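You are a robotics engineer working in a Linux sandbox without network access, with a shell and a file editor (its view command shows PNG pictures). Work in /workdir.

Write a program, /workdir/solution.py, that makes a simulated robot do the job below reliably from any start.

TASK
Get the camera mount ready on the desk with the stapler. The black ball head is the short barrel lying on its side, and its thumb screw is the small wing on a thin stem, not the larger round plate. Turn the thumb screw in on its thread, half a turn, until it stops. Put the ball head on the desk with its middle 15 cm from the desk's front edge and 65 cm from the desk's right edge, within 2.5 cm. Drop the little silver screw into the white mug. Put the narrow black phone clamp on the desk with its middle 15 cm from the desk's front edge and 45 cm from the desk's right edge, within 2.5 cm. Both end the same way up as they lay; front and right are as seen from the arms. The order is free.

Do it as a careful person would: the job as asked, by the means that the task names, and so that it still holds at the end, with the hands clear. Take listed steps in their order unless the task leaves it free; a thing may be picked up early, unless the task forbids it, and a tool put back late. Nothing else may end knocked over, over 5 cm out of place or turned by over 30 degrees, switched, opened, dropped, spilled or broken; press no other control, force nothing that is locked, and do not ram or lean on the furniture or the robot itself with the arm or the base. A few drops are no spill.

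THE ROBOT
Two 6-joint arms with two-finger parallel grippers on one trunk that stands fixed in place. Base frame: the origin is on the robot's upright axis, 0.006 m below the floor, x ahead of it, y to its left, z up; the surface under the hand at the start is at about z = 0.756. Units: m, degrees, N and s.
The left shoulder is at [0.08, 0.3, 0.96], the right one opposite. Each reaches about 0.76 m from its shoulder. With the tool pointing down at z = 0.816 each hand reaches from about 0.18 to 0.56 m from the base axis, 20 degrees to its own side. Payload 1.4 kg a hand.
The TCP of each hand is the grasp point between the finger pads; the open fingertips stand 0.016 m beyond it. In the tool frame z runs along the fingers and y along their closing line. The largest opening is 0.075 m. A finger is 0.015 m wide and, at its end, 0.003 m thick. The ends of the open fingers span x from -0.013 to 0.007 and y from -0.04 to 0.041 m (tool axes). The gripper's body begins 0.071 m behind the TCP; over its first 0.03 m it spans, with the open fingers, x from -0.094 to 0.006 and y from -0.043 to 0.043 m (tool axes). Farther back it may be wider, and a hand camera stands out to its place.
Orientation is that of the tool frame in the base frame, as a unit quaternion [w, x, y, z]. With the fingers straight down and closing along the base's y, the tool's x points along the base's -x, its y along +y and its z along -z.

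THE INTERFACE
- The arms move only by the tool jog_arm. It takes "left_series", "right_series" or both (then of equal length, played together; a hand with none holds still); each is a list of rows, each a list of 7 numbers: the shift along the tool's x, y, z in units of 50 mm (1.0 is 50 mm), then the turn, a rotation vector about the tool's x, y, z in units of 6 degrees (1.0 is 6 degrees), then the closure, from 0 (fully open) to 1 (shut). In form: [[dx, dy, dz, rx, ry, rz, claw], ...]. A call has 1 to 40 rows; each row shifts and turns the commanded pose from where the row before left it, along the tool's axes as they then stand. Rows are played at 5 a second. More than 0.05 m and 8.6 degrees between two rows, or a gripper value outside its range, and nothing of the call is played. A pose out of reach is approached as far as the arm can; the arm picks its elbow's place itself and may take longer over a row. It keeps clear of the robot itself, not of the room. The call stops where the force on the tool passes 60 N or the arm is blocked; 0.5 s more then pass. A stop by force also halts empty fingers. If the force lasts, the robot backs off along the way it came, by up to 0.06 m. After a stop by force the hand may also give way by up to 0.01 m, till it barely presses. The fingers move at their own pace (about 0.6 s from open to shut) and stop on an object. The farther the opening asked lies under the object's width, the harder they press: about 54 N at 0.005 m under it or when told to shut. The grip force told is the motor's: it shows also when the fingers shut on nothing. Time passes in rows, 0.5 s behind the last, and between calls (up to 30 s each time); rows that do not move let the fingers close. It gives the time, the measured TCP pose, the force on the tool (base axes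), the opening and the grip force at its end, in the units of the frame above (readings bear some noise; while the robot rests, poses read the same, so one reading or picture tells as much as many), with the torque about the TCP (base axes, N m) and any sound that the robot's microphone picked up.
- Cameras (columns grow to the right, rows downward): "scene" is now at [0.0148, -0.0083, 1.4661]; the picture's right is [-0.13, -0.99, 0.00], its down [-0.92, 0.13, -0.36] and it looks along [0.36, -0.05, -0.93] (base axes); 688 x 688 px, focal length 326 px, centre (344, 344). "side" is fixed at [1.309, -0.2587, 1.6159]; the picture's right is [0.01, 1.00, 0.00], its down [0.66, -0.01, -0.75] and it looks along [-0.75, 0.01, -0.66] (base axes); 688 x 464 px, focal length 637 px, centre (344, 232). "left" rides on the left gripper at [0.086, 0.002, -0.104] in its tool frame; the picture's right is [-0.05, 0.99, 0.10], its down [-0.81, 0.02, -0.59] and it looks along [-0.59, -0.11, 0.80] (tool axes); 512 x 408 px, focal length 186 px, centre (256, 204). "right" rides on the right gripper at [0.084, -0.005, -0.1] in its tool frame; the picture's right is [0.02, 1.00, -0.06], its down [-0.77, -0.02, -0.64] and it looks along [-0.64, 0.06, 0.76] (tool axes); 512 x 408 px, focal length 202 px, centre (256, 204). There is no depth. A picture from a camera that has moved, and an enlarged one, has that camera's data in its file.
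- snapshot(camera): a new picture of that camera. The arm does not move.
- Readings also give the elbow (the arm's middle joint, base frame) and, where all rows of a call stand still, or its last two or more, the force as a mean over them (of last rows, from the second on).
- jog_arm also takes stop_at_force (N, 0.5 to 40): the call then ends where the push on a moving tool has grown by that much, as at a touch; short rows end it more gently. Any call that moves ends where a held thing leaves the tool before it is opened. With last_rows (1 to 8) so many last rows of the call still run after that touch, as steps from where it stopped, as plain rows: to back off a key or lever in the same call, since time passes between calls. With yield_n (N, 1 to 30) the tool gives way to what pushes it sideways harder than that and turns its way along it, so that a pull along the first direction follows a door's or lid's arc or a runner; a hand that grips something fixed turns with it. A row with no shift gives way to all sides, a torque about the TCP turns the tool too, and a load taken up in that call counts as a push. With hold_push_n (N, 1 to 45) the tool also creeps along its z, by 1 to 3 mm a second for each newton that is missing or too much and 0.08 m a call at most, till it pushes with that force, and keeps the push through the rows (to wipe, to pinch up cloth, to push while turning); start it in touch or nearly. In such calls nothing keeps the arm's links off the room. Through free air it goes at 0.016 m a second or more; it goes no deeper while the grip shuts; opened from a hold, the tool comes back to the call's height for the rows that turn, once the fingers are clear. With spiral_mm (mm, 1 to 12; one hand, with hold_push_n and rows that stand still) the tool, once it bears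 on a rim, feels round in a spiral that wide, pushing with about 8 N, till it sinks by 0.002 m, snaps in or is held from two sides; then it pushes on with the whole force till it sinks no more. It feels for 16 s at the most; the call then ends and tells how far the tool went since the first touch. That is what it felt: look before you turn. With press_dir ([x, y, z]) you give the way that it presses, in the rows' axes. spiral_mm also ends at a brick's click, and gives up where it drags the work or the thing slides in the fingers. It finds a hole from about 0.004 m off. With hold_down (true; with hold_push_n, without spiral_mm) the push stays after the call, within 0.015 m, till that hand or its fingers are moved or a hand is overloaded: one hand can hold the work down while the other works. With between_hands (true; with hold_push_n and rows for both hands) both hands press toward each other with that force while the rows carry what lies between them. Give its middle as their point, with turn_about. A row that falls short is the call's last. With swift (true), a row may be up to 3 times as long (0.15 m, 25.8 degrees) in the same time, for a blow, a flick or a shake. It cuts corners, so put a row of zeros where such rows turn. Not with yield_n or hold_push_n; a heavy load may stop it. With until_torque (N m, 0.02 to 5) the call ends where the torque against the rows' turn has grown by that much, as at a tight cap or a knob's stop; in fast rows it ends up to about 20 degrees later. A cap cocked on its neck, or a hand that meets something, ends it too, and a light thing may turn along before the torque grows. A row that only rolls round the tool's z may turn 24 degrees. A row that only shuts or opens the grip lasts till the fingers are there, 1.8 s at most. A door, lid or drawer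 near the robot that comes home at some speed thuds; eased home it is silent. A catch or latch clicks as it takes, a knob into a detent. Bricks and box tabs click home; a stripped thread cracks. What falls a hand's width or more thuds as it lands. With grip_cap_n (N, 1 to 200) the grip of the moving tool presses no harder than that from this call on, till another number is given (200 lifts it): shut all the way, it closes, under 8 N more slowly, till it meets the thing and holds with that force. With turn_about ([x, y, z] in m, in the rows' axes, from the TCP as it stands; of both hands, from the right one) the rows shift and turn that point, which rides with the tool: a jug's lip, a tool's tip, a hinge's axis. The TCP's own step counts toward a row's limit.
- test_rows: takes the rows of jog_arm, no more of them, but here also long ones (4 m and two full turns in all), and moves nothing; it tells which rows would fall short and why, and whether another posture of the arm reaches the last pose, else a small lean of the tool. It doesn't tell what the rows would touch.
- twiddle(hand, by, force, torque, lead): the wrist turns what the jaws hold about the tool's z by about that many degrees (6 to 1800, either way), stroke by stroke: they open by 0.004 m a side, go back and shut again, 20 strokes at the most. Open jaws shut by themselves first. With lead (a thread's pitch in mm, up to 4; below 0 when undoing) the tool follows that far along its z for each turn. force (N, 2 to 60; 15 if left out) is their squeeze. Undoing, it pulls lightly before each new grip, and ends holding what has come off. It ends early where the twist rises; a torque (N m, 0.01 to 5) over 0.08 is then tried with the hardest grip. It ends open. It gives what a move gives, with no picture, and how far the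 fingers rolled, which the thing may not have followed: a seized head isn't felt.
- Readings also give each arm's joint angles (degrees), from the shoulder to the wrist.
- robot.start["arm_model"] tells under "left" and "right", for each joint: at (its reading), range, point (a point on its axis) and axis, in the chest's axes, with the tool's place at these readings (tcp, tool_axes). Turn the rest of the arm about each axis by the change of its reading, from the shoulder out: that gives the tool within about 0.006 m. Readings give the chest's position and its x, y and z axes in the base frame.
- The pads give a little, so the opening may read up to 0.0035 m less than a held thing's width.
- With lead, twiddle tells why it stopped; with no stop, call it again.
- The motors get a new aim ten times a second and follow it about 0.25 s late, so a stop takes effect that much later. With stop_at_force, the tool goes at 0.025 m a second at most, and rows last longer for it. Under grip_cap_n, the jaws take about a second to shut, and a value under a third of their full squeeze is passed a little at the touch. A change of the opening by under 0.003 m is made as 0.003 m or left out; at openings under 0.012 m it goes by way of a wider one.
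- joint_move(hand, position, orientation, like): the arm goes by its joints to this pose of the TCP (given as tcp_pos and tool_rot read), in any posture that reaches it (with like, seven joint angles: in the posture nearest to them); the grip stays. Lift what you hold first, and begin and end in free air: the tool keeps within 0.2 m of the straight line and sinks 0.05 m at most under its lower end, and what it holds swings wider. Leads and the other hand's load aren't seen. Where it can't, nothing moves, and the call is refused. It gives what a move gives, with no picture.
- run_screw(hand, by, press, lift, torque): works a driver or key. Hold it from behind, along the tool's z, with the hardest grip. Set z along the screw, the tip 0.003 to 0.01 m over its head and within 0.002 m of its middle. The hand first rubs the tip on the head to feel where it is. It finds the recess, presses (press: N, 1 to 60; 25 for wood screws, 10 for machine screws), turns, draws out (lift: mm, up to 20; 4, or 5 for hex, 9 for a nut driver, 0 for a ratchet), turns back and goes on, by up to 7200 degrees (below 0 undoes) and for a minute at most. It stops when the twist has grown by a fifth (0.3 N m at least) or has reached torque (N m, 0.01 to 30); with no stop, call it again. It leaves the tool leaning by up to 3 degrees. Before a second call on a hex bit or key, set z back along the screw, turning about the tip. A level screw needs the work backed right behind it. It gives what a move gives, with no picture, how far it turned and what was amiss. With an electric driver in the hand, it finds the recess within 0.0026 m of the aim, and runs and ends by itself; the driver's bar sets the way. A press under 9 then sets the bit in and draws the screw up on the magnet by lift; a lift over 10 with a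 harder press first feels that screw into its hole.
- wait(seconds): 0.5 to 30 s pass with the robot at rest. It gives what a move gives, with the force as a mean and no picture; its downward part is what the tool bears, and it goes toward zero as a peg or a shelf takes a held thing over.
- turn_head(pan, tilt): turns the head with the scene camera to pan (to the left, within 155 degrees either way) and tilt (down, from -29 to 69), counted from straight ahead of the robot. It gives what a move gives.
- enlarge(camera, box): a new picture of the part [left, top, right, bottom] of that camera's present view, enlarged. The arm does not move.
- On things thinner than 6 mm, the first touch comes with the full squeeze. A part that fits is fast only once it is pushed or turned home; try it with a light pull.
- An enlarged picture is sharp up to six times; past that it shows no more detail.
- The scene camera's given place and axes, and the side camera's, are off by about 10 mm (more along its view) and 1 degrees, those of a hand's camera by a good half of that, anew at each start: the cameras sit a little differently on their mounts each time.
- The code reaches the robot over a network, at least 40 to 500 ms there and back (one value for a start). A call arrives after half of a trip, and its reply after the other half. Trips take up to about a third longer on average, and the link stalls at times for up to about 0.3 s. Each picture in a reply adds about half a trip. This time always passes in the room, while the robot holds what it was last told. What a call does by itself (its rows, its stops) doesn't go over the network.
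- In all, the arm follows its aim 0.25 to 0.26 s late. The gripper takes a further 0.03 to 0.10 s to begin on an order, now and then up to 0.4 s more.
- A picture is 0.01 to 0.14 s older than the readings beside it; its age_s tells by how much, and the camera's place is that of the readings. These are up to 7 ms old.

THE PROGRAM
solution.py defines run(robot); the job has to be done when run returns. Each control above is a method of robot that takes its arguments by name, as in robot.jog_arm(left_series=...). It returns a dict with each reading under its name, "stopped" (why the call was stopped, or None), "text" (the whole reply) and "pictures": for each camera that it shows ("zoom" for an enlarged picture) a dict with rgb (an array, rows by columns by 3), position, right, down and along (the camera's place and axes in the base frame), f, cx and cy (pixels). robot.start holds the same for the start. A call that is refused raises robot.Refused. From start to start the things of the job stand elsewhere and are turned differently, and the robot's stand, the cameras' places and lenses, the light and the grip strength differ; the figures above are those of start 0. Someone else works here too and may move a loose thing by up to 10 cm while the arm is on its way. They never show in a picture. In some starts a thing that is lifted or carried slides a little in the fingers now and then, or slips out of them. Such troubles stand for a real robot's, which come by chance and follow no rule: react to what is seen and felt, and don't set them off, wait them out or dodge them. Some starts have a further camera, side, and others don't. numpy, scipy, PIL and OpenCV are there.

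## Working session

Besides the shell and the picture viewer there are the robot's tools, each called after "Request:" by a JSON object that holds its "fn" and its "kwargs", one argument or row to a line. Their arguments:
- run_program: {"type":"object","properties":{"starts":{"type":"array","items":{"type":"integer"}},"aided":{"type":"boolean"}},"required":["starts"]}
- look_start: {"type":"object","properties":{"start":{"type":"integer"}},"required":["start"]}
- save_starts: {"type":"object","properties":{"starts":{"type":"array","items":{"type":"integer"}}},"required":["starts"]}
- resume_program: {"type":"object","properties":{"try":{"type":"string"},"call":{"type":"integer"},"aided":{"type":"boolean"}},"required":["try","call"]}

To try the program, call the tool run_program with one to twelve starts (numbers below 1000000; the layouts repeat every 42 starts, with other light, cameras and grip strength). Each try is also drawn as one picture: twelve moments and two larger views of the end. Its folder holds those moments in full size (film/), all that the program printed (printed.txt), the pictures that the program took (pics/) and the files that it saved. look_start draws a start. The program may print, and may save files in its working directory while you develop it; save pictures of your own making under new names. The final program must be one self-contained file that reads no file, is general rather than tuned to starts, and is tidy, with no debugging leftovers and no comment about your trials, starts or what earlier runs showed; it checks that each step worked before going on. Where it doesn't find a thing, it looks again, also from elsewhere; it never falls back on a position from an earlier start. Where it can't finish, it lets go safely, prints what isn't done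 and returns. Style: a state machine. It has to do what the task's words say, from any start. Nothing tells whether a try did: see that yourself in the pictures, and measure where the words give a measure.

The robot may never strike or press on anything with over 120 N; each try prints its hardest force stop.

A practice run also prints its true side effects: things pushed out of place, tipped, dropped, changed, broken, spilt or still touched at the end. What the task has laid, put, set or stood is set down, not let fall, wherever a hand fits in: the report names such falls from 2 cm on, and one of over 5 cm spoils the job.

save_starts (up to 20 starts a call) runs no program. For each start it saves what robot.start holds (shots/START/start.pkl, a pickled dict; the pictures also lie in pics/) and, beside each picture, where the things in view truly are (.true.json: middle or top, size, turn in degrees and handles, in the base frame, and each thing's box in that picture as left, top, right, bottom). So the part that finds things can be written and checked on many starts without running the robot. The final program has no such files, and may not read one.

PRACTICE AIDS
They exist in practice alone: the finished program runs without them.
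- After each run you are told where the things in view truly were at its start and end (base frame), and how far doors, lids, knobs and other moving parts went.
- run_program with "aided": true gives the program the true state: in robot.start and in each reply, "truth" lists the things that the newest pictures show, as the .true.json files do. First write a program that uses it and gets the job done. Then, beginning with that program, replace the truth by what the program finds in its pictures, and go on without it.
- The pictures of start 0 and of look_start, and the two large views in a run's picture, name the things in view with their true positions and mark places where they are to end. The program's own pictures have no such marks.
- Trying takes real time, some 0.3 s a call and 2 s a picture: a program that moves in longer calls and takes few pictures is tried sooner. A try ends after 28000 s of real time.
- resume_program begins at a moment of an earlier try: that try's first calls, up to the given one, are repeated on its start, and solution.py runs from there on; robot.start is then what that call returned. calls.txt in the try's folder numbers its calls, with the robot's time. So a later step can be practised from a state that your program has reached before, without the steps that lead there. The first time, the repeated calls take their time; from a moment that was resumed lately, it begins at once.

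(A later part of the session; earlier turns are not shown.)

View /tmp/m.png

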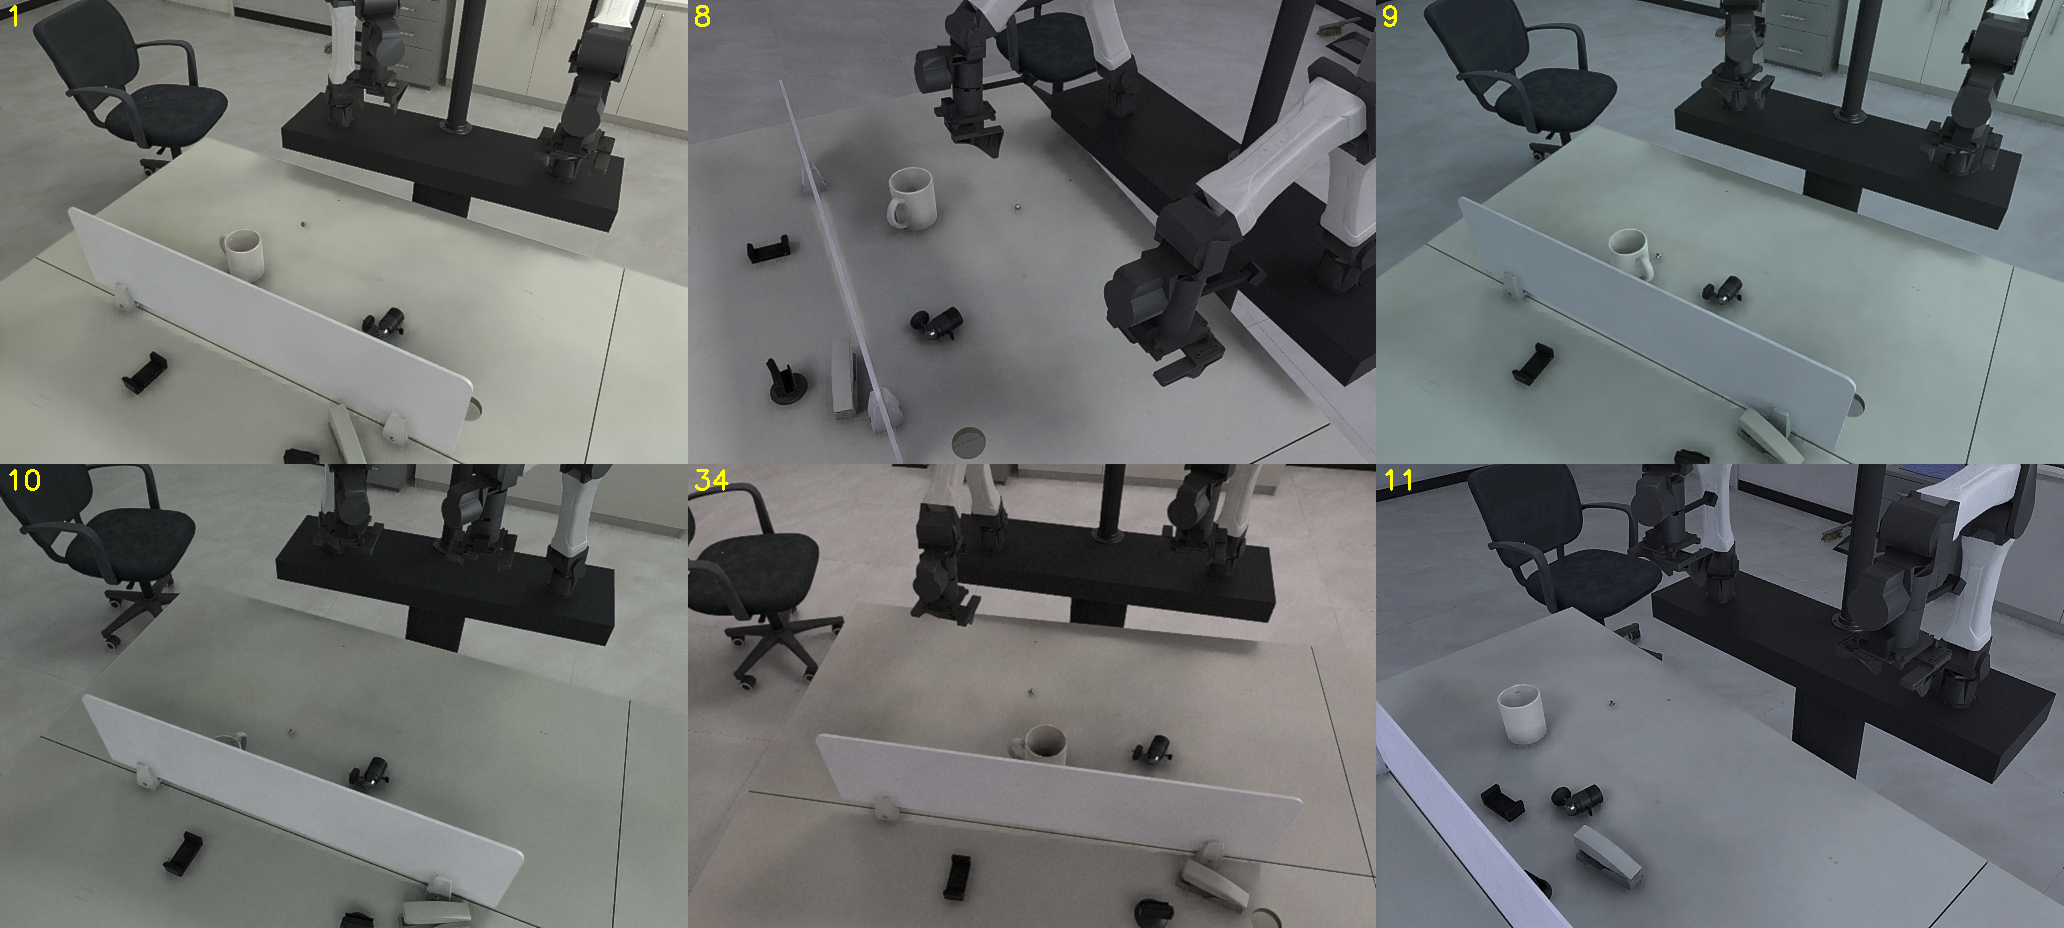

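```bash
cd /workdir; cat > solution.py <<'EOF'
import numpy as np, os, pickle, sys
from scipy.spatial.transform import Rotation as Rot
def q2R(q): return Rot.from_quat([q[1],q[2],q[3],q[0]]).as_matrix()
def proj(pic,p):
    d=np.array(p)-pic['position']; z=d@pic['along']
    return np.array([pic['cx']+pic['f']*(d@pic['right'])/z, pic['cy']+pic['f']*(d@pic['down'])/z])
def down(yaw,tilt=0):
    return Rot.from_euler('z',yaw,degrees=True).as_matrix()@Rot.from_euler('y',-tilt,degrees=True).as_matrix()@np.diag([-1.,1,-1])
def run(robot):
    print(os.getcwd(), os.path.exists('/workdir/dev'), sys.version)
    st=robot.start
    cmd={h:[np.array(st[h+'_tcp_pos']),q2R(st[h+'_tool_rot'])] for h in('left','right')}
    log=[]
    def go(h,p,R,claw=0,**k):
        p0,R0=cmd[h]; p=np.array(p)
        rv=Rot.from_matrix(R0.T@R).as_rotvec()
        n=int(max(1,np.ceil(np.linalg.norm(p-p0)/0.03),np.ceil(np.degrees(np.linalg.norm(rv))/7)))
        rows=[]; Rc=R0
        for i in range(n):
            rows.append([*(Rc.T@(p-p0)/n/0.05),*(np.degrees(rv)/n/6),claw]); Rc=Rc@Rot.from_rotvec(rv/n).as_matrix()
        r=robot.jog_arm(**{h+'_series':[[float(x) for x in w] for w in rows]},**k)
        cmd[h]=[p,R]
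        print(h,'cmd',p,'err mm',np.round((np.array(r[h+'_tcp_pos'])-p)*1000,1),'deg',np.round(np.degrees(Rot.from_matrix(q2R(r[h+'_tool_rot'])@R.T).as_rotvec()),1),r[h+'_wrist_force'],r['stopped'],list(r['pictures']),r['time_s'])
        log.append(r)
        return r
    def zoom(cam,pic,p,half):
        u,v=proj(pic,p)
        r=robot.enlarge(camera=cam,box=[int(u-half),int(v-half),int(u+half),int(v+half)])
        z=r['pictures']['zoom']; print(cam,z['rgb'].shape,z['f'],z['cx'],z['cy'],r['time_s'] if 'time_s' in r else list(r))
        log.append(r)
        return r
    T={t['name']:t for t in st['truth']['things']} if isinstance(st['truth'],dict) else {t['name']:t for t in st['truth']}
    sc=st['pictures']['scene']
    for n in ['camera ball head','phone clamp','furniture screw']:
        r=zoom('scene',sc,T[n]['centre'],40)
    print(r['text'])
    b=np.array(T['camera ball head']['centre'])
    r=go('left',b+[0,0,0.11],down(0)); print(r['text'])
    r=go('left',b+[0,0,0.11],down(0))
    r=go('left',b+[0,0,0.11],down(0))
    r=go('left',b+[0.03,0,0.045],down(17))
    r=robot.snapshot(camera='left'); log.append(r); print(r['text'])
    zoom('left',r['pictures']['left'],b,70)
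    r=go('left',b+[0.0,0.0,0.045],down(-73))
    r=go('left',b+[0.0,0.06,0.01],down(-73,20))
    r=robot.snapshot(camera='left'); log.append(r)
    zoom('left',r['pictures']['left'],b,60)
    s=np.array(T['furniture screw']['centre'])
    r=go('right',s+[0,0,0.12],down(0))
    r=go('right',s+[0.03,0,0.04],down(0))
    r=robot.snapshot(camera='right'); log.append(r)
    zoom('right',r['pictures']['right'],s,30)
    c=np.array(T['phone clamp']['centre'])
    r=go('right',s+[0,0,0.12],down(0))
    r=go('right',c+[0.0,0,0.06],down(10,25))
    r=robot.snapshot(camera='right'); log.append(r)
    zoom('right',r['pictures']['right'],c,80)
    r=go('right',c+[0.0,0,0.06],down(10,25),1)
    r=robot.wait(seconds=1); print(r['text'])
    r=robot.snapshot(camera='right'); log.append(r)
    pickle.dump(log,open('log.pkl','wb'))
EOF
```

```text
(no output)
```

Request:
{"fn": "run_program", "kwargs": {
  "starts": [0],
  "aided": true
}}

```text
start 0: the program ran to its end; ended at 20 s after 24 calls; force stops 0; side effects: none; picture: runs/005_start0/film.png
truly, at the start (base frame, m): camera ball head middle [0.367, 0.11, 0.773], turned -73.0 degrees; ball head thumb screw middle [0.361, 0.138, 0.773], turned to 0.0 degrees (shut 0.0, open 180.0); front right desk top [0.449, -0.069, 0.756], turned -90.0 degrees; furniture screw middle [0.351, -0.174, 0.762], turned 146.0 degrees; mug middle [0.467, -0.337, 0.801], turned -85.0 degrees; phone clamp middle [0.59, -0.169, 0.769], turned 137.0 degrees; ball head camera plate middle [0.395, 0.098, 0.773], turned to -0.0 degrees (shut 0.0, open 120.0); clamp jaw middle [0.564, -0.197, 0.767], slid to -0.0 (shut 0.0, open 0.032); stapler arm middle [0.638, 0.214, 0.798], turned to 0.0 degrees (shut 0.0, open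 7.0); staple magazine middle [0.637, 0.217, 0.777], turned to -0.0 degrees (shut 0.0, open 6.0); stapler middle [0.637, 0.215, 0.769], turned -76.0 degrees; phone stand cradle middle [0.706, 0.101, 0.793], turned to 0.0 degrees (shut 0.0, open 50.0); phone stand middle [0.702, 0.099, 0.766], turned -87.0 degrees
truly, at the end (base frame, m): camera ball head middle [0.367, 0.11, 0.773], turned -73.0 degrees; ball head thumb screw middle [0.361, 0.138, 0.773], turned to 0.0 degrees (shut 0.0, open 180.0); front right desk top [0.449, -0.069, 0.756], turned -90.0 degrees; furniture screw middle [0.351, -0.174, 0.762], turned 146.0 degrees; mug middle [0.467, -0.337, 0.801], turned -85.0 degrees; phone clamp middle [0.59, -0.169, 0.769], turned 137.0 degrees; ball head camera plate middle [0.395, 0.098, 0.773], turned to -0.0 degrees (shut 0.0, open 120.0); clamp jaw middle [0.564, -0.197, 0.767], slid to -0.0 (shut 0.0, open 0.032); staple magazine middle [0.637, 0.217, 0.777], turned to -0.0 degrees (shut 0.0, open 6.0); stapler middle [0.637, 0.215, 0.769], turned -76.0 degrees; stapler arm middle [0.638, 0.214, 0.798], turned to 0.0 degrees (shut 0.0, open 7.0); phone stand cradle middle [0.706, 0.101, 0.793], turned to 0.0 degrees (shut 0.0, open 50.0); phone stand middle [0.702, 0.099, 0.766], turned -87.0 degrees
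truly, parts that move: ball head thumb screw turns from 0 (shut) to 180 (open) degrees: 0 at the start, 0 to 0 on the way, 0 at the end; ball head camera plate turns from 0 (shut) to 120 (open) degrees: -0 at the start, -0 to -0 on the way, -0 at the end; clamp jaw slides from 0 (shut) to 32 (open) mm: -0 at the start, -0 to -0 on the way, -0 at the end; stapler arm turns from 0 (shut) to 7 (open) degrees: 0 at the start, 0 to 0 on the way, 0 at the end; staple magazine turns from 0 (shut) to 6 (open) degrees: -0 at the start, -0 to -0 on the way, -0 at the end; phone stand cradle turns from 0 (shut) to 50 (open) degrees: 0 at the start, 0 to 0 on the way, 0 at the end
01, 0.0, 0.9598]
chest axes: [[1.0, 0.0, 0.0], [0.0, 1.0, 0.0], [0.0, 0.0, 1.0]]
head pan, tilt: [-7.7, 68.8]
left cmd [0.367 0.11  0.883] err mm [0.1 0.3 0.4] deg [-0.3  0.  -0.1] [-4.1, 2.5, -0.4] None [] 3.1
left cmd [0.367 0.11  0.883] err mm [0.1 0.3 0.4] deg [-0.3  0.  -0.1] [-3.9, 2.4, -0.7] None [] 3.9
left cmd [0.397 0.11  0.818] err mm [ 1.5 -2.2  5.2] deg [-0.6 -0.9 -0.4] [-0.5, 0.5, 2.0] None [] 5.1
taken
left (408, 512, 3) 541.3 165.7 364.3 ['stopped', 'text', '2.91 times; it has an f, cx and cy of its own', 'truth', 'pictures']
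left cmd [0.367 0.11  0.818] err mm [ 0.1  1.3 -3.4] deg [0.2 0.5 0.8] [3.4, -2.0, -1.5] None [] 8.5
left cmd [0.367 0.17  0.783] err mm [-0.7  0.  -2. ] deg [ 0.6  0.7 -0. ] [4.2, -2.5, -1.7] None [] 9.7
left (408, 512, 3) 631.5 259.4 91.8 ['stopped', 'text', '3.40 times; it has an f, cx and cy of its own', 'truth', 'pictures']
right cmd [ 0.351 -0.174  0.882] err mm [-1.3 -0.2 -2.3] deg [-0.2  0.6  0.3] [3.4, 1.1, 0.1] None [] 11.6
right cmd [ 0.381 -0.174  0.802] err mm [-1.6  1.9  3.6] deg [ 0.1 -0.1 -0.2] [1.2, 2.1, -0.3] None [] 12.9
right (408, 512, 3) 1369.9 337.6 673.2 ['stopped', 'text', '6.80 times; it has an f, cx and cy of its own', 'truth', 'pictures']
right cmd [ 0.351 -0.174  0.882] err mm [-2.4 -1.9 -5.5] deg [-0.3  0.8  0.1] [0.5, -1.2, -2.7] None [] 14.3
right cmd [ 0.59  -0.169  0.829] err mm [-3.9  0.7  2.7] deg [ 0.   0.4 -0.2] [-12.5, -2.4, -1.0] None [] 16.9
right (408, 512, 3) 513.7 286.6 379.9 ['stopped', 'text', '2.55 times; it has an f, cx and cy of its own', 'truth', 'pictures']
right cmd [ 0.59  -0.169  0.829] err mm [-0.8  1.2  3.4] deg [ 0.1 -0.4 -0.1] [-0.5, 0.8, 0.5] None [] 18.4
time_s: 19.9
left_tcp_pos: [0.3667, 0.1706, 0.7809]
left_tool_rot: [0.132, 0.586, 0.793, -0.103]
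left_wrist_force: [3.6, -1.7, -1.5]
left_mean force: [2.82, -1.44, -1.5]
left_torque: [0.04, 0.03, 0.03]
left_gripper_width: 0.075
left_finger_force: 0.1
left_joint angles: [20.9, 24.4, 0.0, 123.5, 20.3, 74.6, -50.3]
left_elbow: [0.1808, 0.2541, 1.2]
right_tcp_pos: [0.5892, -0.1678, 0.8324]
right_tool_rot: [0.219, -0.084, 0.972, 0.019]
right_wrist_force: [0.2, 0.5, 0.3]
right_mean force: [-0.08, 0.15, 0.92]
right_torque: [-0.03, 0.04, -0.03]
right_gripper_width: 0.0
right_finger_force: 39.8
right_joint angles: [14.3, 54.3, 0.0, 59.9, 40.5, 91.9, 3.9]
right_elbow: [0.287, -0.242, 1.114]
chest position: [0.0001, 0.0, 0.9598]
chest axes: [[1.0, 0.0, 0.0], [0.0, 1.0, 0.0], [0.0, 0.0, 1.0]]
head pan, tilt: [-7.7, 68.8]
```

```bash
cd /workdir; ls runs/005_start0 runs/005_start0/pics; head -12 runs/005_start0/printed.txt; head -8 runs/005_start0/calls.txt | cut -c1-200; cat > dev/grid.py <<'EOF'
import sys,cv2,numpy as np,os
# grid.py cols width files...
cols=int(sys.argv[1]); w=int(sys.argv[2]); ims=[]
for f in sys.argv[3:]:
    im=cv2.imread(f); h=int(im.shape[0]*w/im.shape[1]); im=cv2.resize(im,(w,h),interpolation=cv2.INTER_AREA if w<im.shape[1] else cv2.INTER_CUBIC)
    g=float(os.environ.get('G',1))
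    if g!=1: im=(255*(im/255.)**g).astype(np.uint8)
    cv2.putText(im,(f.split('start')[1].split('/')[0]+':' if 'start' in f else '')+os.path.basename(f)[:-4],(3,14),0,0.5,(0,255,255),1); ims.append(im)
H=max(i.shape[0] for i in ims); ims=[np.pad(i,((0,H-i.shape[0]),(0,0),(0,0))) for i in ims]
while len(ims)%cols: ims.append(ims[0]*0)
cv2.imwrite('/tmp/m.png',np.vstack([np.hstack(ims[i:i+cols]) for i in range(0,len(ims),cols)]))
EOF
G=0.7 python3 dev/grid.py 4 480 $(ls runs/005_start0/pics/*.png | grep -v 000_)
```

```text
runs/005_start0:
calls.txt
film
film.png
log.pkl
pics
printed.txt
solution.py

runs/005_start0/pics:
000_left.json
000_left.png
000_right.json
000_right.png
000_scene.json
000_scene.png
000_side.json
000_side.png
001_zoom.json
001_zoom.png
002_zoom.json
002_zoom.png
003_zoom.json
003_zoom.png
009_left.json
009_left.png
010_zoom.json
010_zoom.png
013_left.json
013_left.png
014_zoom.json
014_zoom.png
018_right.json
018_right.png
019_zoom.json
019_zoom.png
023_right.json
023_right.png
024_zoom.json
024_zoom.png
027_right.json
027_right.png
/workdir/runs/005_start0 True 3.13.15 (main, Aug  5 2026, 12:25:43) [GCC 15.3.0]
scene (688, 688, 3) 2803.0 946.0 567.6 ['stopped', 'text', '8.60 times; it has an f, cx and cy of its own', 'truth', 'pictures']
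scene (688, 688, 3) 2803.0 86.0 1315.8 ['stopped', 'text', '8.60 times; it has an f, cx and cy of its own', 'truth', 'pictures']
scene (688, 688, 3) 2803.0 -77.4 619.2 ['stopped', 'text', '8.60 times; it has an f, cx and cy of its own', 'truth', 'pictures']
8.60 times; it has an f, cx and cy of its own
left cmd [0.367 0.11  0.883] err mm [0.1 0.5 0.4] deg [-0.3  0.   0. ] [-5.7, 4.0, 0.0] None [] 2.4
time_s: 2.4
left_tcp_pos: [0.3671, 0.1105, 0.8834]
left_tool_rot: [0.0, 0.0, 1.0, -0.003]
left_wrist_force: [-5.7, 4.0, 0.0]
left_torque: [-0.03, 0.01, -0.05]
left_gripper_width: 0.075
1 0.1 s enlarge
2 0.2 s enlarge
3 0.3 s enlarge
4 2.4 s jog_arm
5 3.1 s jog_arm
6 3.9 s jog_arm
7 5.1 s jog_arm
8 5.2 s snapshot
```

View /tmp/m.png

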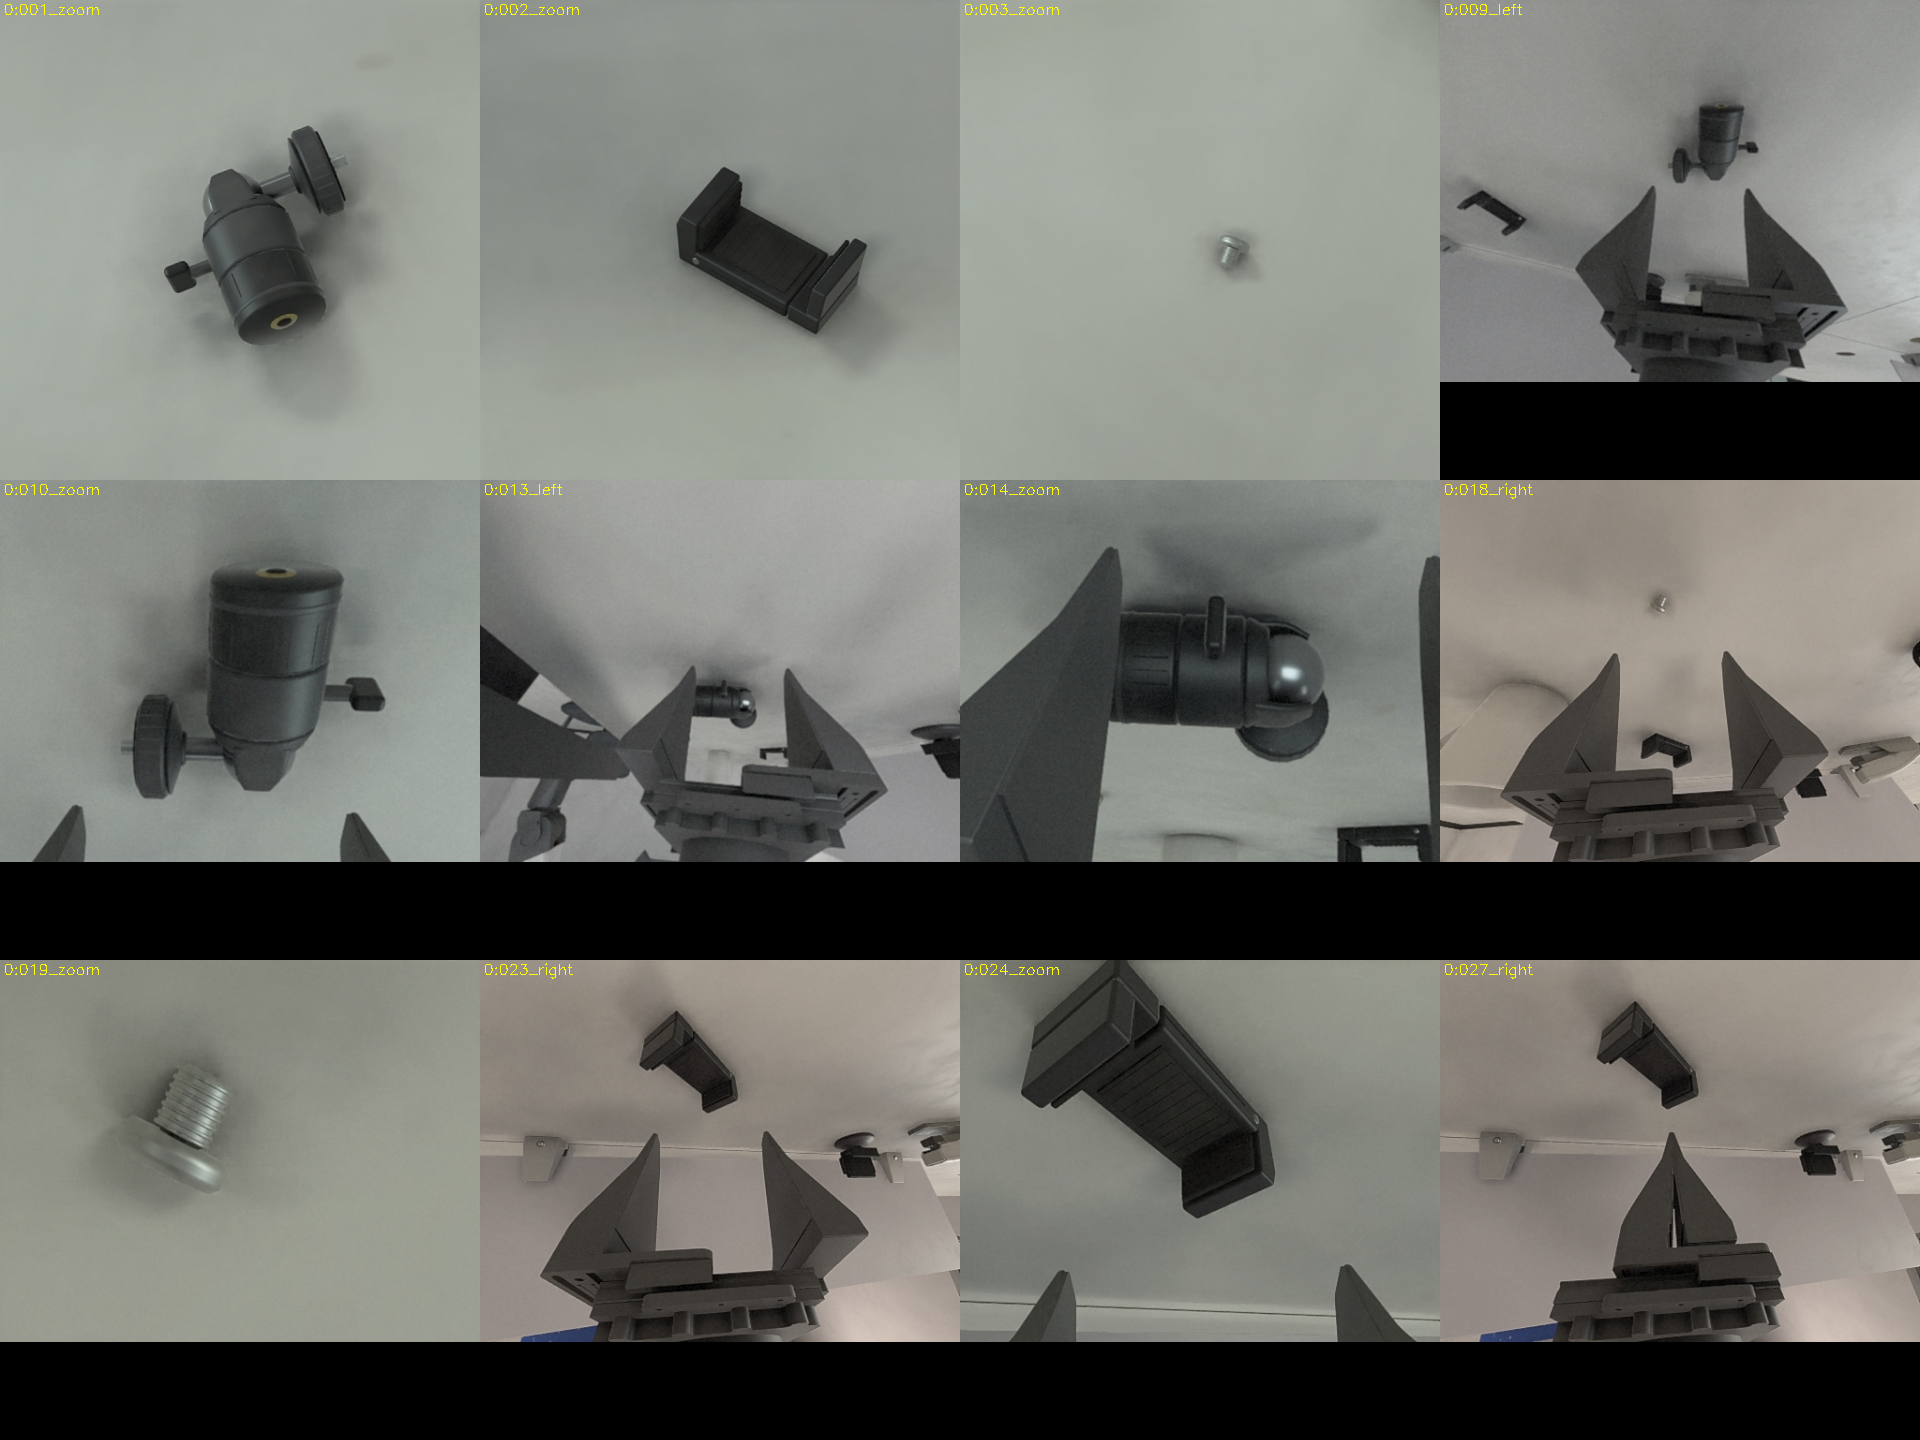

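```bash
cd /workdir; cat > dev/xl.py <<'EOF'
import numpy as np, os, pickle, sys
from scipy.spatial.transform import Rotation as Rot
def q2R(q): return Rot.from_quat([q[1],q[2],q[3],q[0]]).as_matrix()
def proj(pic,p):
    d=np.array(p)-pic['position']; z=d@pic['along']
    return np.stack([pic['cx']+pic['f']*(d@pic['right'])/z, pic['cy']+pic['f']*(d@pic['down'])/z],-1)
def E(a,d): return Rot.from_euler(a,d,degrees=True).as_matrix()
def down(yaw,tilt=0,roll=0):
    return E('z',yaw)@E('y',-tilt)@np.diag([-1.,1,-1])@E('z',roll)
class X:
    def __init__(s,robot):
        s.robot=robot; st=robot.start; s.last=st
        s.cmd={h:[np.array(st[h+'_tcp_pos']),q2R(st[h+'_tool_rot'])] for h in('left','right')}
        s.log=[]; s.T={}; s.upd(st)
    def upd(s,r):
        if 'truth' in r:
            t=r['truth']; t=t['things'] if isinstance(t,dict) else t
            s.T.update({x['name']:x for x in t})
        if 'left_tcp_pos' in r: s.last=r
    def go(s,h,p,R,claw=0,step=0.03,**k):
        p0,R0=s.cmd[h]; p=np.array(p,float)
        rv=Rot.from_matrix(R0.T@R).as_rotvec()
        n=int(max(1,np.ceil(np.linalg.norm(p-p0)/step),np.ceil(np.degrees(np.linalg.norm(rv))/7)))
        rows=[]; Rc=R0
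        for i in range(n):
            rows.append([*(Rc.T@(p-p0)/n/0.05),*(np.degrees(rv)/n/6),claw]); Rc=Rc@Rot.from_rotvec(rv/n).as_matrix()
        r=s.robot.jog_arm(**{h+'_series':[[float(x) for x in w] for w in rows]},**k)
        s.cmd[h]=[p,R]
        print(h,'cmd',np.round(p,4),'err mm',np.round((np.array(r[h+'_tcp_pos'])-p)*1000,1),'deg',np.round(np.degrees(Rot.from_matrix(q2R(r[h+'_tool_rot'])@R.T).as_rotvec()),1),r[h+'_wrist_force'],r[h+'_gripper_width'],r['stopped'],r['time_s'])
        s.upd(r)
        return r
    def snap(s,cam,tag=''):
        r=s.robot.snapshot(camera=cam); s.upd(r); s.log.append((tag,cam,r['pictures'][cam],{k:v for k,v in s.last.items() if k!='pictures'},dict(s.T))); return r['pictures'][cam]
    def zoom(s,cam,pic,p,half,tag=''):
        u,v=proj(pic,p)
        return s.box(cam,[int(u-half),int(v-half),int(u+half),int(v+half)],tag)
    def box(s,cam,box,tag=''):
        r=s.robot.enlarge(camera=cam,box=box); s.upd(r)
        s.log.append((tag,cam,r['pictures']['zoom'],{k:v for k,v in s.last.items() if k!='pictures'},dict(s.T)))
        return r['pictures']['zoom']
    def save(s): pickle.dump(s.log,open('log.pkl','wb'))
EOF
cat > solution.py <<'EOF'
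import sys; sys.path.insert(0,'/workdir/dev')
from xl import *
def run(robot):
    x=X(robot); side=robot.start['pictures']['side']
    c=np.array([0.45,-0.2,1.02]); v=c-side['position']; v/=np.linalg.norm(v)
    yaw=np.degrees(np.arctan2(-v[1],-v[0])); tilt=np.degrees(np.arcsin(-v[2]))
    x.go('right',[0.4,-0.3,0.96],down(0))
    for roll,claw in ((0,0),(90,1),(-90,0.5)):
        R=down(yaw,tilt,roll); p=c+R[:,2]*0.05
        x.go('right',p,R,claw); x.upd(robot.wait(seconds=1))
        x.zoom('side',side,p-R[:,2]*0.12,110,'wide')
        x.zoom('side',side,p-R[:,2]*0.03,40,'near')
    x.go('right',[0.3,-0.55,1.0],down(-45),0)
    x.go('left',[0.3,0.55,1.0],down(45),0)
    r=robot.turn_head(pan=0,tilt=69); print(list(r['pictures'])); x.upd(r); x.snap('scene')
    x.go('right',[0.08,-0.62,1.0],down(-88),0)
    x.go('left',[0.08,0.62,1.0],down(88),0)
    x.upd(robot.turn_head(pan=0,tilt=62)); x.snap('scene')
    for claw in (0,0.5,1):
        x.go('right',[0.08,-0.62,1.0],down(-88),claw); x.upd(robot.wait(seconds=1))
        x.box('right',[140,130,340,290],'tips')
    # small-step behaviour
    p=np.array([0.35,0.1,0.9]); x.go('left',[0.3,0.55,1.0],down(45),0); x.go('left',p,down(-20))
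    for d in ([0,0,-1],[0,0,1],[1,0,0],[-1,0,0],[0,1,0],[0,-1,0]):
        for i in range(6):
            p=p+0.002*np.array(d); x.go('left',p,down(-20))
    x.save()
EOF
```

```text
(no output)
```

Request:
{"fn": "run_program", "kwargs": {
  "starts": [0],
  "aided": true
}}

```text
start 0: the program ran to its end; ended at 74 s after 68 calls; force stops 0; side effects: none; picture: runs/006_start0/film.png
truly, at the start (base frame, m): camera ball head middle [0.367, 0.11, 0.773], turned -73.0 degrees; ball head thumb screw middle [0.361, 0.138, 0.773], turned to 0.0 degrees (shut 0.0, open 180.0); front right desk top [0.449, -0.069, 0.756], turned -90.0 degrees; furniture screw middle [0.351, -0.174, 0.762], turned 146.0 degrees; mug middle [0.467, -0.337, 0.801], turned -85.0 degrees; phone clamp middle [0.59, -0.169, 0.769], turned 137.0 degrees; ball head camera plate middle [0.395, 0.098, 0.773], turned to -0.0 degrees (shut 0.0, open 120.0); clamp jaw middle [0.564, -0.197, 0.767], slid to -0.0 (shut 0.0, open 0.032); stapler arm middle [0.638, 0.214, 0.798], turned to 0.0 degrees (shut 0.0, open 7.0); staple magazine middle [0.637, 0.217, 0.777], turned to -0.0 degrees (shut 0.0, open 6.0); stapler middle [0.637, 0.215, 0.769], turned -76.0 degrees; phone stand cradle middle [0.706, 0.101, 0.793], turned to 0.0 degrees (shut 0.0, open 50.0); phone stand middle [0.702, 0.099, 0.766], turned -87.0 degrees
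truly, at the end (base frame, m): camera ball head middle [0.367, 0.11, 0.773], turned -73.0 degrees; ball head thumb screw middle [0.361, 0.138, 0.773], turned to 0.0 degrees (shut 0.0, open 180.0); front right desk top [0.449, -0.069, 0.756], turned -90.0 degrees; furniture screw middle [0.351, -0.174, 0.762], turned 146.0 degrees; mug middle [0.467, -0.337, 0.801], turned -85.0 degrees; phone clamp middle [0.59, -0.169, 0.769], turned 137.0 degrees; ball head camera plate middle [0.395, 0.098, 0.773], turned to -0.0 degrees (shut 0.0, open 120.0); stapler arm middle [0.638, 0.214, 0.798], turned to 0.0 degrees (shut 0.0, open 7.0); staple magazine middle [0.637, 0.217, 0.777], turned to -0.0 degrees (shut 0.0, open 6.0); stapler middle [0.637, 0.215, 0.769], turned -76.0 degrees; clamp jaw middle [0.564, -0.197, 0.767], slid to -0.0 (shut 0.0, open 0.032)
truly, parts that move: ball head thumb screw turns from 0 (shut) to 180 (open) degrees: 0 at the start, 0 to 0 on the way, 0 at the end; ball head camera plate turns from 0 (shut) to 120 (open) degrees: -0 at the start, -0 to -0 on the way, -0 at the end; clamp jaw slides from 0 (shut) to 32 (open) mm: -0 at the start, -0 to -0 on the way, -0 at the end; stapler arm turns from 0 (shut) to 7 (open) degrees: 0 at the start, 0 to 0 on the way, 0 at the end; staple magazine turns from 0 (shut) to 6 (open) degrees: -0 at the start, -0 to -0 on the way, -0 at the end; phone stand cradle turns from 0 (shut) to 50 (open) degrees: 0 at the start, 0 to 0 on the way, 0 at the end
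 ] err mm [-0.3  1.2  1.3] deg [-0.2 -0.1  0.4] [-5.4, 2.5, -1.8] 0.075 None 55.8
left cmd [0.354 0.1   0.9  ] err mm [-0.5  0.1  2.5] deg [-0.3 -0.4  0.4] [-4.3, 2.2, -0.7] 0.075 None 56.6
left cmd [0.356 0.1   0.9  ] err mm [-0.7 -0.5  2.9] deg [-0.3 -0.4  0.4] [-3.9, 1.5, -1.1] 0.075 None 57.4
left cmd [0.358 0.1   0.9  ] err mm [-1.1 -0.6  2.9] deg [-0.3 -0.3  0.3] [-3.7, 1.7, -1.1] 0.075 None 58.1
left cmd [0.36 0.1  0.9 ] err mm [-1.2 -1.1  3. ] deg [-0.3 -0.3  0.3] [-6.7, 3.2, -0.8] 0.075 None 58.9
left cmd [0.362 0.1   0.9  ] err mm [-0.9 -1.7  2.1] deg [-0.3 -0.4  0.3] [-0.7, -1.2, -0.5] 0.075 None 59.7
left cmd [0.36 0.1  0.9 ] err mm [ 1.1 -1.8  2. ] deg [-0.3 -0.4  0.3] [-0.8, 0.2, -0.5] 0.075 None 60.5
left cmd [0.358 0.1   0.9  ] err mm [ 1.9 -1.7  1.5] deg [-0.3 -0.3  0.2] [2.6, -1.3, 1.0] 0.075 None 61.3
left cmd [0.356 0.1   0.9  ] err mm [ 0.8 -1.1 -0.8] deg [-0.1  0.2  0.1] [2.1, -1.5, 0.7] 0.075 None 62.1
left cmd [0.354 0.1   0.9  ] err mm [ 1.4  0.  -1.9] deg [0.2 0.4 0.2] [6.0, -3.0, 1.4] 0.075 None 62.9
left cmd [0.352 0.1   0.9  ] err mm [ 1.5  0.8 -2.3] deg [0.2 0.4 0.2] [3.6, -2.5, 0.3] 0.075 None 63.6
left cmd [0.35 0.1  0.9 ] err mm [ 1.4  1.2 -2.4] deg [0.2 0.4 0.3] [6.5, -2.9, 0.4] 0.075 None 64.4
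left cmd [0.35  0.102 0.9  ] err mm [ 0.6  0.2 -1.2] deg [0.2 0.3 0.3] [4.0, -2.7, -0.1] 0.075 None 65.2
left cmd [0.35  0.104 0.9  ] err mm [ 0.5 -0.5 -2.1] deg [0.2 0.4 0.4] [3.1, -2.2, -0.6] 0.075 None 66.0
left cmd [0.35  0.106 0.9  ] err mm [-0.2 -1.4 -1.8] deg [0.2 0.3 0.4] [5.4, -5.4, 1.2] 0.075 None 66.8
left cmd [0.35  0.108 0.9  ] err mm [-0.2 -1.5 -1.8] deg [0.2 0.4 0.3] [5.9, -5.3, 0.3] 0.075 None 67.6
left cmd [0.35 0.11 0.9 ] err mm [-0.5 -1.1 -1.7] deg [0.2 0.4 0.4] [3.8, -3.8, -0.3] 0.075 None 68.3
left cmd [0.35  0.112 0.9  ] err mm [ 0.5 -1.  -1.8] deg [0.2 0.5 0.4] [4.2, -3.0, 0.4] 0.075 None 69.1
left cmd [0.35 0.11 0.9 ] err mm [ 0.1 -0.  -2. ] deg [0.2 0.5 0.3] [4.6, -1.9, 0.6] 0.075 None 69.9
left cmd [0.35  0.108 0.9  ] err mm [-0.5  1.4 -2.2] deg [0.2 0.5 0.3] [0.9, -0.4, -0.6] 0.075 None 70.7
left cmd [0.35  0.106 0.9  ] err mm [-0.8  2.9 -2.2] deg [0.2 0.5 0.4] [0.1, 0.6, -0.9] 0.075 None 71.5
left cmd [0.35  0.104 0.9  ] err mm [-0.7  3.4 -1.2] deg [0.2 0.4 0.4] [-2.2, 2.2, -1.6] 0.075 None 72.3
left cmd [0.35  0.102 0.9  ] err mm [-0.4  2.1  0.4] deg [-0.1  0.1  0.3] [-5.6, 5.0, -2.3] 0.075 None 73.0
left cmd [0.35 0.1  0.9 ] err mm [-0.4  1.8  1.5] deg [-0.2 -0.1  0.3] [-3.3, 3.9, -1.8] 0.075 None 73.8
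```

```bash
cd /workdir; head -27 runs/006_start0/printed.txt | cut -c1-140; python3 - <<'EOF'
import sys; sys.path.insert(0,'dev')
from xl import *
import cv2
L=pickle.load(open('runs/006_start0/log.pkl','rb'))
ims=[]
for i,(tag,cam,pic,r,T) in enumerate(L[:6]):
    im=cv2.cvtColor((255*(pic['rgb']/255.)**0.6).astype(np.uint8),cv2.COLOR_RGB2BGR)
    p=np.array(r['right_tcp_pos']); R=q2R(r['right_tool_rot'])
    ax=1 if i<2 else 0; st=0.05 if tag=='wide' else 0.01
    for a in np.arange(-8,9)*st:
        for b in np.arange(-9,4)*st:
            u=proj(pic,p+R[:,ax]*a+R[:,2]*b).astype(int)
            cv2.circle(im,tuple(map(int,u)),3 if a==0 and b==0 else 1,(0,0,255) if a==0 or b==0 else ((255,0,0) if a>0 else (0,255,255)),-1)
    ims.append(cv2.resize(im,(600,600),interpolation=cv2.INTER_AREA))
cv2.imwrite('/tmp/m.png',np.vstack([np.hstack(ims[0::2]),np.hstack(ims[1::2])]))
EOF
```

```text
right cmd [ 0.4  -0.3   0.96] err mm [-0.8  0.8 -6.4] deg [-0.1  1.1  0.2] [3.6, 0.0, -0.2] 0.075 None 1.2
right cmd [ 0.4784 -0.2019  0.9789] err mm [ 0.8 -0.2 -3.5] deg [-0.3  0.6  0.3] [6.4, 2.4, 1.7] 0.075 None 2.8
right cmd [ 0.4784 -0.2019  0.9789] err mm [ 0.4  0.3 -2.8] deg [-0.2  0.5  0.4] [3.0, 1.3, 0.9] 0.0 None 7.8
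right cmd [ 0.4784 -0.2019  0.9789] err mm [ 0.5 -0.3 -3.4] deg [ 0.   0.5 -0.2] [4.2, 2.1, 2.0] 0.038 None 15.4
right cmd [ 0.3  -0.55  1.  ] err mm [-0.5  1.1  2.1] deg [-0.4  0.   0.3] [0.4, 1.0, -0.5] 0.075 None 21.8
left cmd [0.3  0.55 1.  ] err mm [-0.3 -1.9  0.7] deg [ 0.3 -0.4 -0.1] [-5.1, -7.1, -3.9] 0.075 None 24.4
[]
right cmd [ 0.08 -0.62  1.  ] err mm [0.1 1.1 0.6] deg [-0.3 -0.   0.6] [0.1, 5.7, -2.7] 0.075 None 27.9
left cmd [0.08 0.62 1.  ] err mm [ 1.8 -1.1  0.6] deg [ 0.2 -0.  -0.3] [-0.3, -4.1, -1.7] 0.075 None 30.1
right cmd [ 0.08 -0.62  1.  ] err mm [-0.1  1.   0.6] deg [-0.3 -0.   0.5] [-0.4, 4.4, -2.4] 0.075 None 32.2
right cmd [ 0.08 -0.62  1.  ] err mm [-0.2  0.9  0.3] deg [-0.2 -0.   0.4] [-0.5, 4.9, -2.5] 0.038 None 35.2
right cmd [ 0.08 -0.62  1.  ] err mm [-0.2  0.8  0.4] deg [-0.3 -0.   0.3] [0.1, 2.1, -1.5] 0.0 None 37.9
left cmd [0.3  0.55 1.  ] err mm [-1.8 -0.3  1.2] deg [ 0.2 -0.4  0.3] [-3.2, -2.0, -1.0] 0.075 None 41.8
left cmd [0.35 0.1  0.9 ] err mm [0.1 1.4 1.6] deg [-0.3 -0.2  0.3] [-6.8, 5.5, -2.4] 0.075 None 45.6
left cmd [0.35  0.1   0.898] err mm [0.7 1.  3.5] deg [-0.3 -0.3  0.3] [-2.5, 2.0, 0.4] 0.075 None 46.4
left cmd [0.35  0.1   0.896] err mm [1.6 0.3 4.7] deg [-0.4 -0.4  0.3] [0.9, 0.5, 1.2] 0.075 None 47.2
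left cmd [0.35  0.1   0.894] err mm [ 2.2 -0.1  5.7] deg [-0.6 -0.6  0.3] [-1.1, -0.1, 1.1] 0.075 None 47.9
left cmd [0.35  0.1   0.892] err mm [3.3 0.  6.2] deg [-0.6 -0.6  0.4] [3.7, -2.1, 1.7] 0.075 None 48.7
left cmd [0.35 0.1  0.89] err mm [ 2.4 -0.4  5.8] deg [-0.6 -0.6  0.3] [-0.7, 1.6, 2.5] 0.075 None 49.5
left cmd [0.35  0.1   0.888] err mm [2.1 0.1 6.2] deg [-0.6 -0.6  0.3] [2.6, -1.3, 1.8] 0.075 None 50.3
left cmd [0.35 0.1  0.89] err mm [1.9 0.1 4.2] deg [-0.6 -0.6  0.3] [0.2, -0.2, 0.2] 0.075 None 51.1
left cmd [0.35  0.1   0.892] err mm [0.8 0.9 2.2] deg [-0.3 -0.3  0.3] [-3.7, 1.8, -0.8] 0.075 None 51.9
left cmd [0.35  0.1   0.894] err mm [0.2 1.4 1.3] deg [-0.2 -0.1  0.3] [-3.2, 2.3, -0.9] 0.075 None 52.6
left cmd [0.35  0.1   0.896] err mm [0.1 1.2 0.5] deg [-0.2 -0.1  0.3] [-2.3, 1.9, -0.5] 0.075 None 53.4
left cmd [0.35  0.1   0.898] err mm [0.2 1.4 0.5] deg [-0.1 -0.1  0.3] [-1.9, 1.6, -1.8] 0.075 None 54.2
left cmd [0.35 0.1  0.9 ] err mm [0.1 1.5 0. ] deg [-0.1  0.   0.3] [-2.5, 2.4, -1.9] 0.075 None 55.0
left cmd [0.352 0.1   0.9  ] err mm [-0.3  1.2  1.3] deg [-0.2 -0.1  0.4] [-5.4, 2.5, -1.8] 0.075 None 55.8
```

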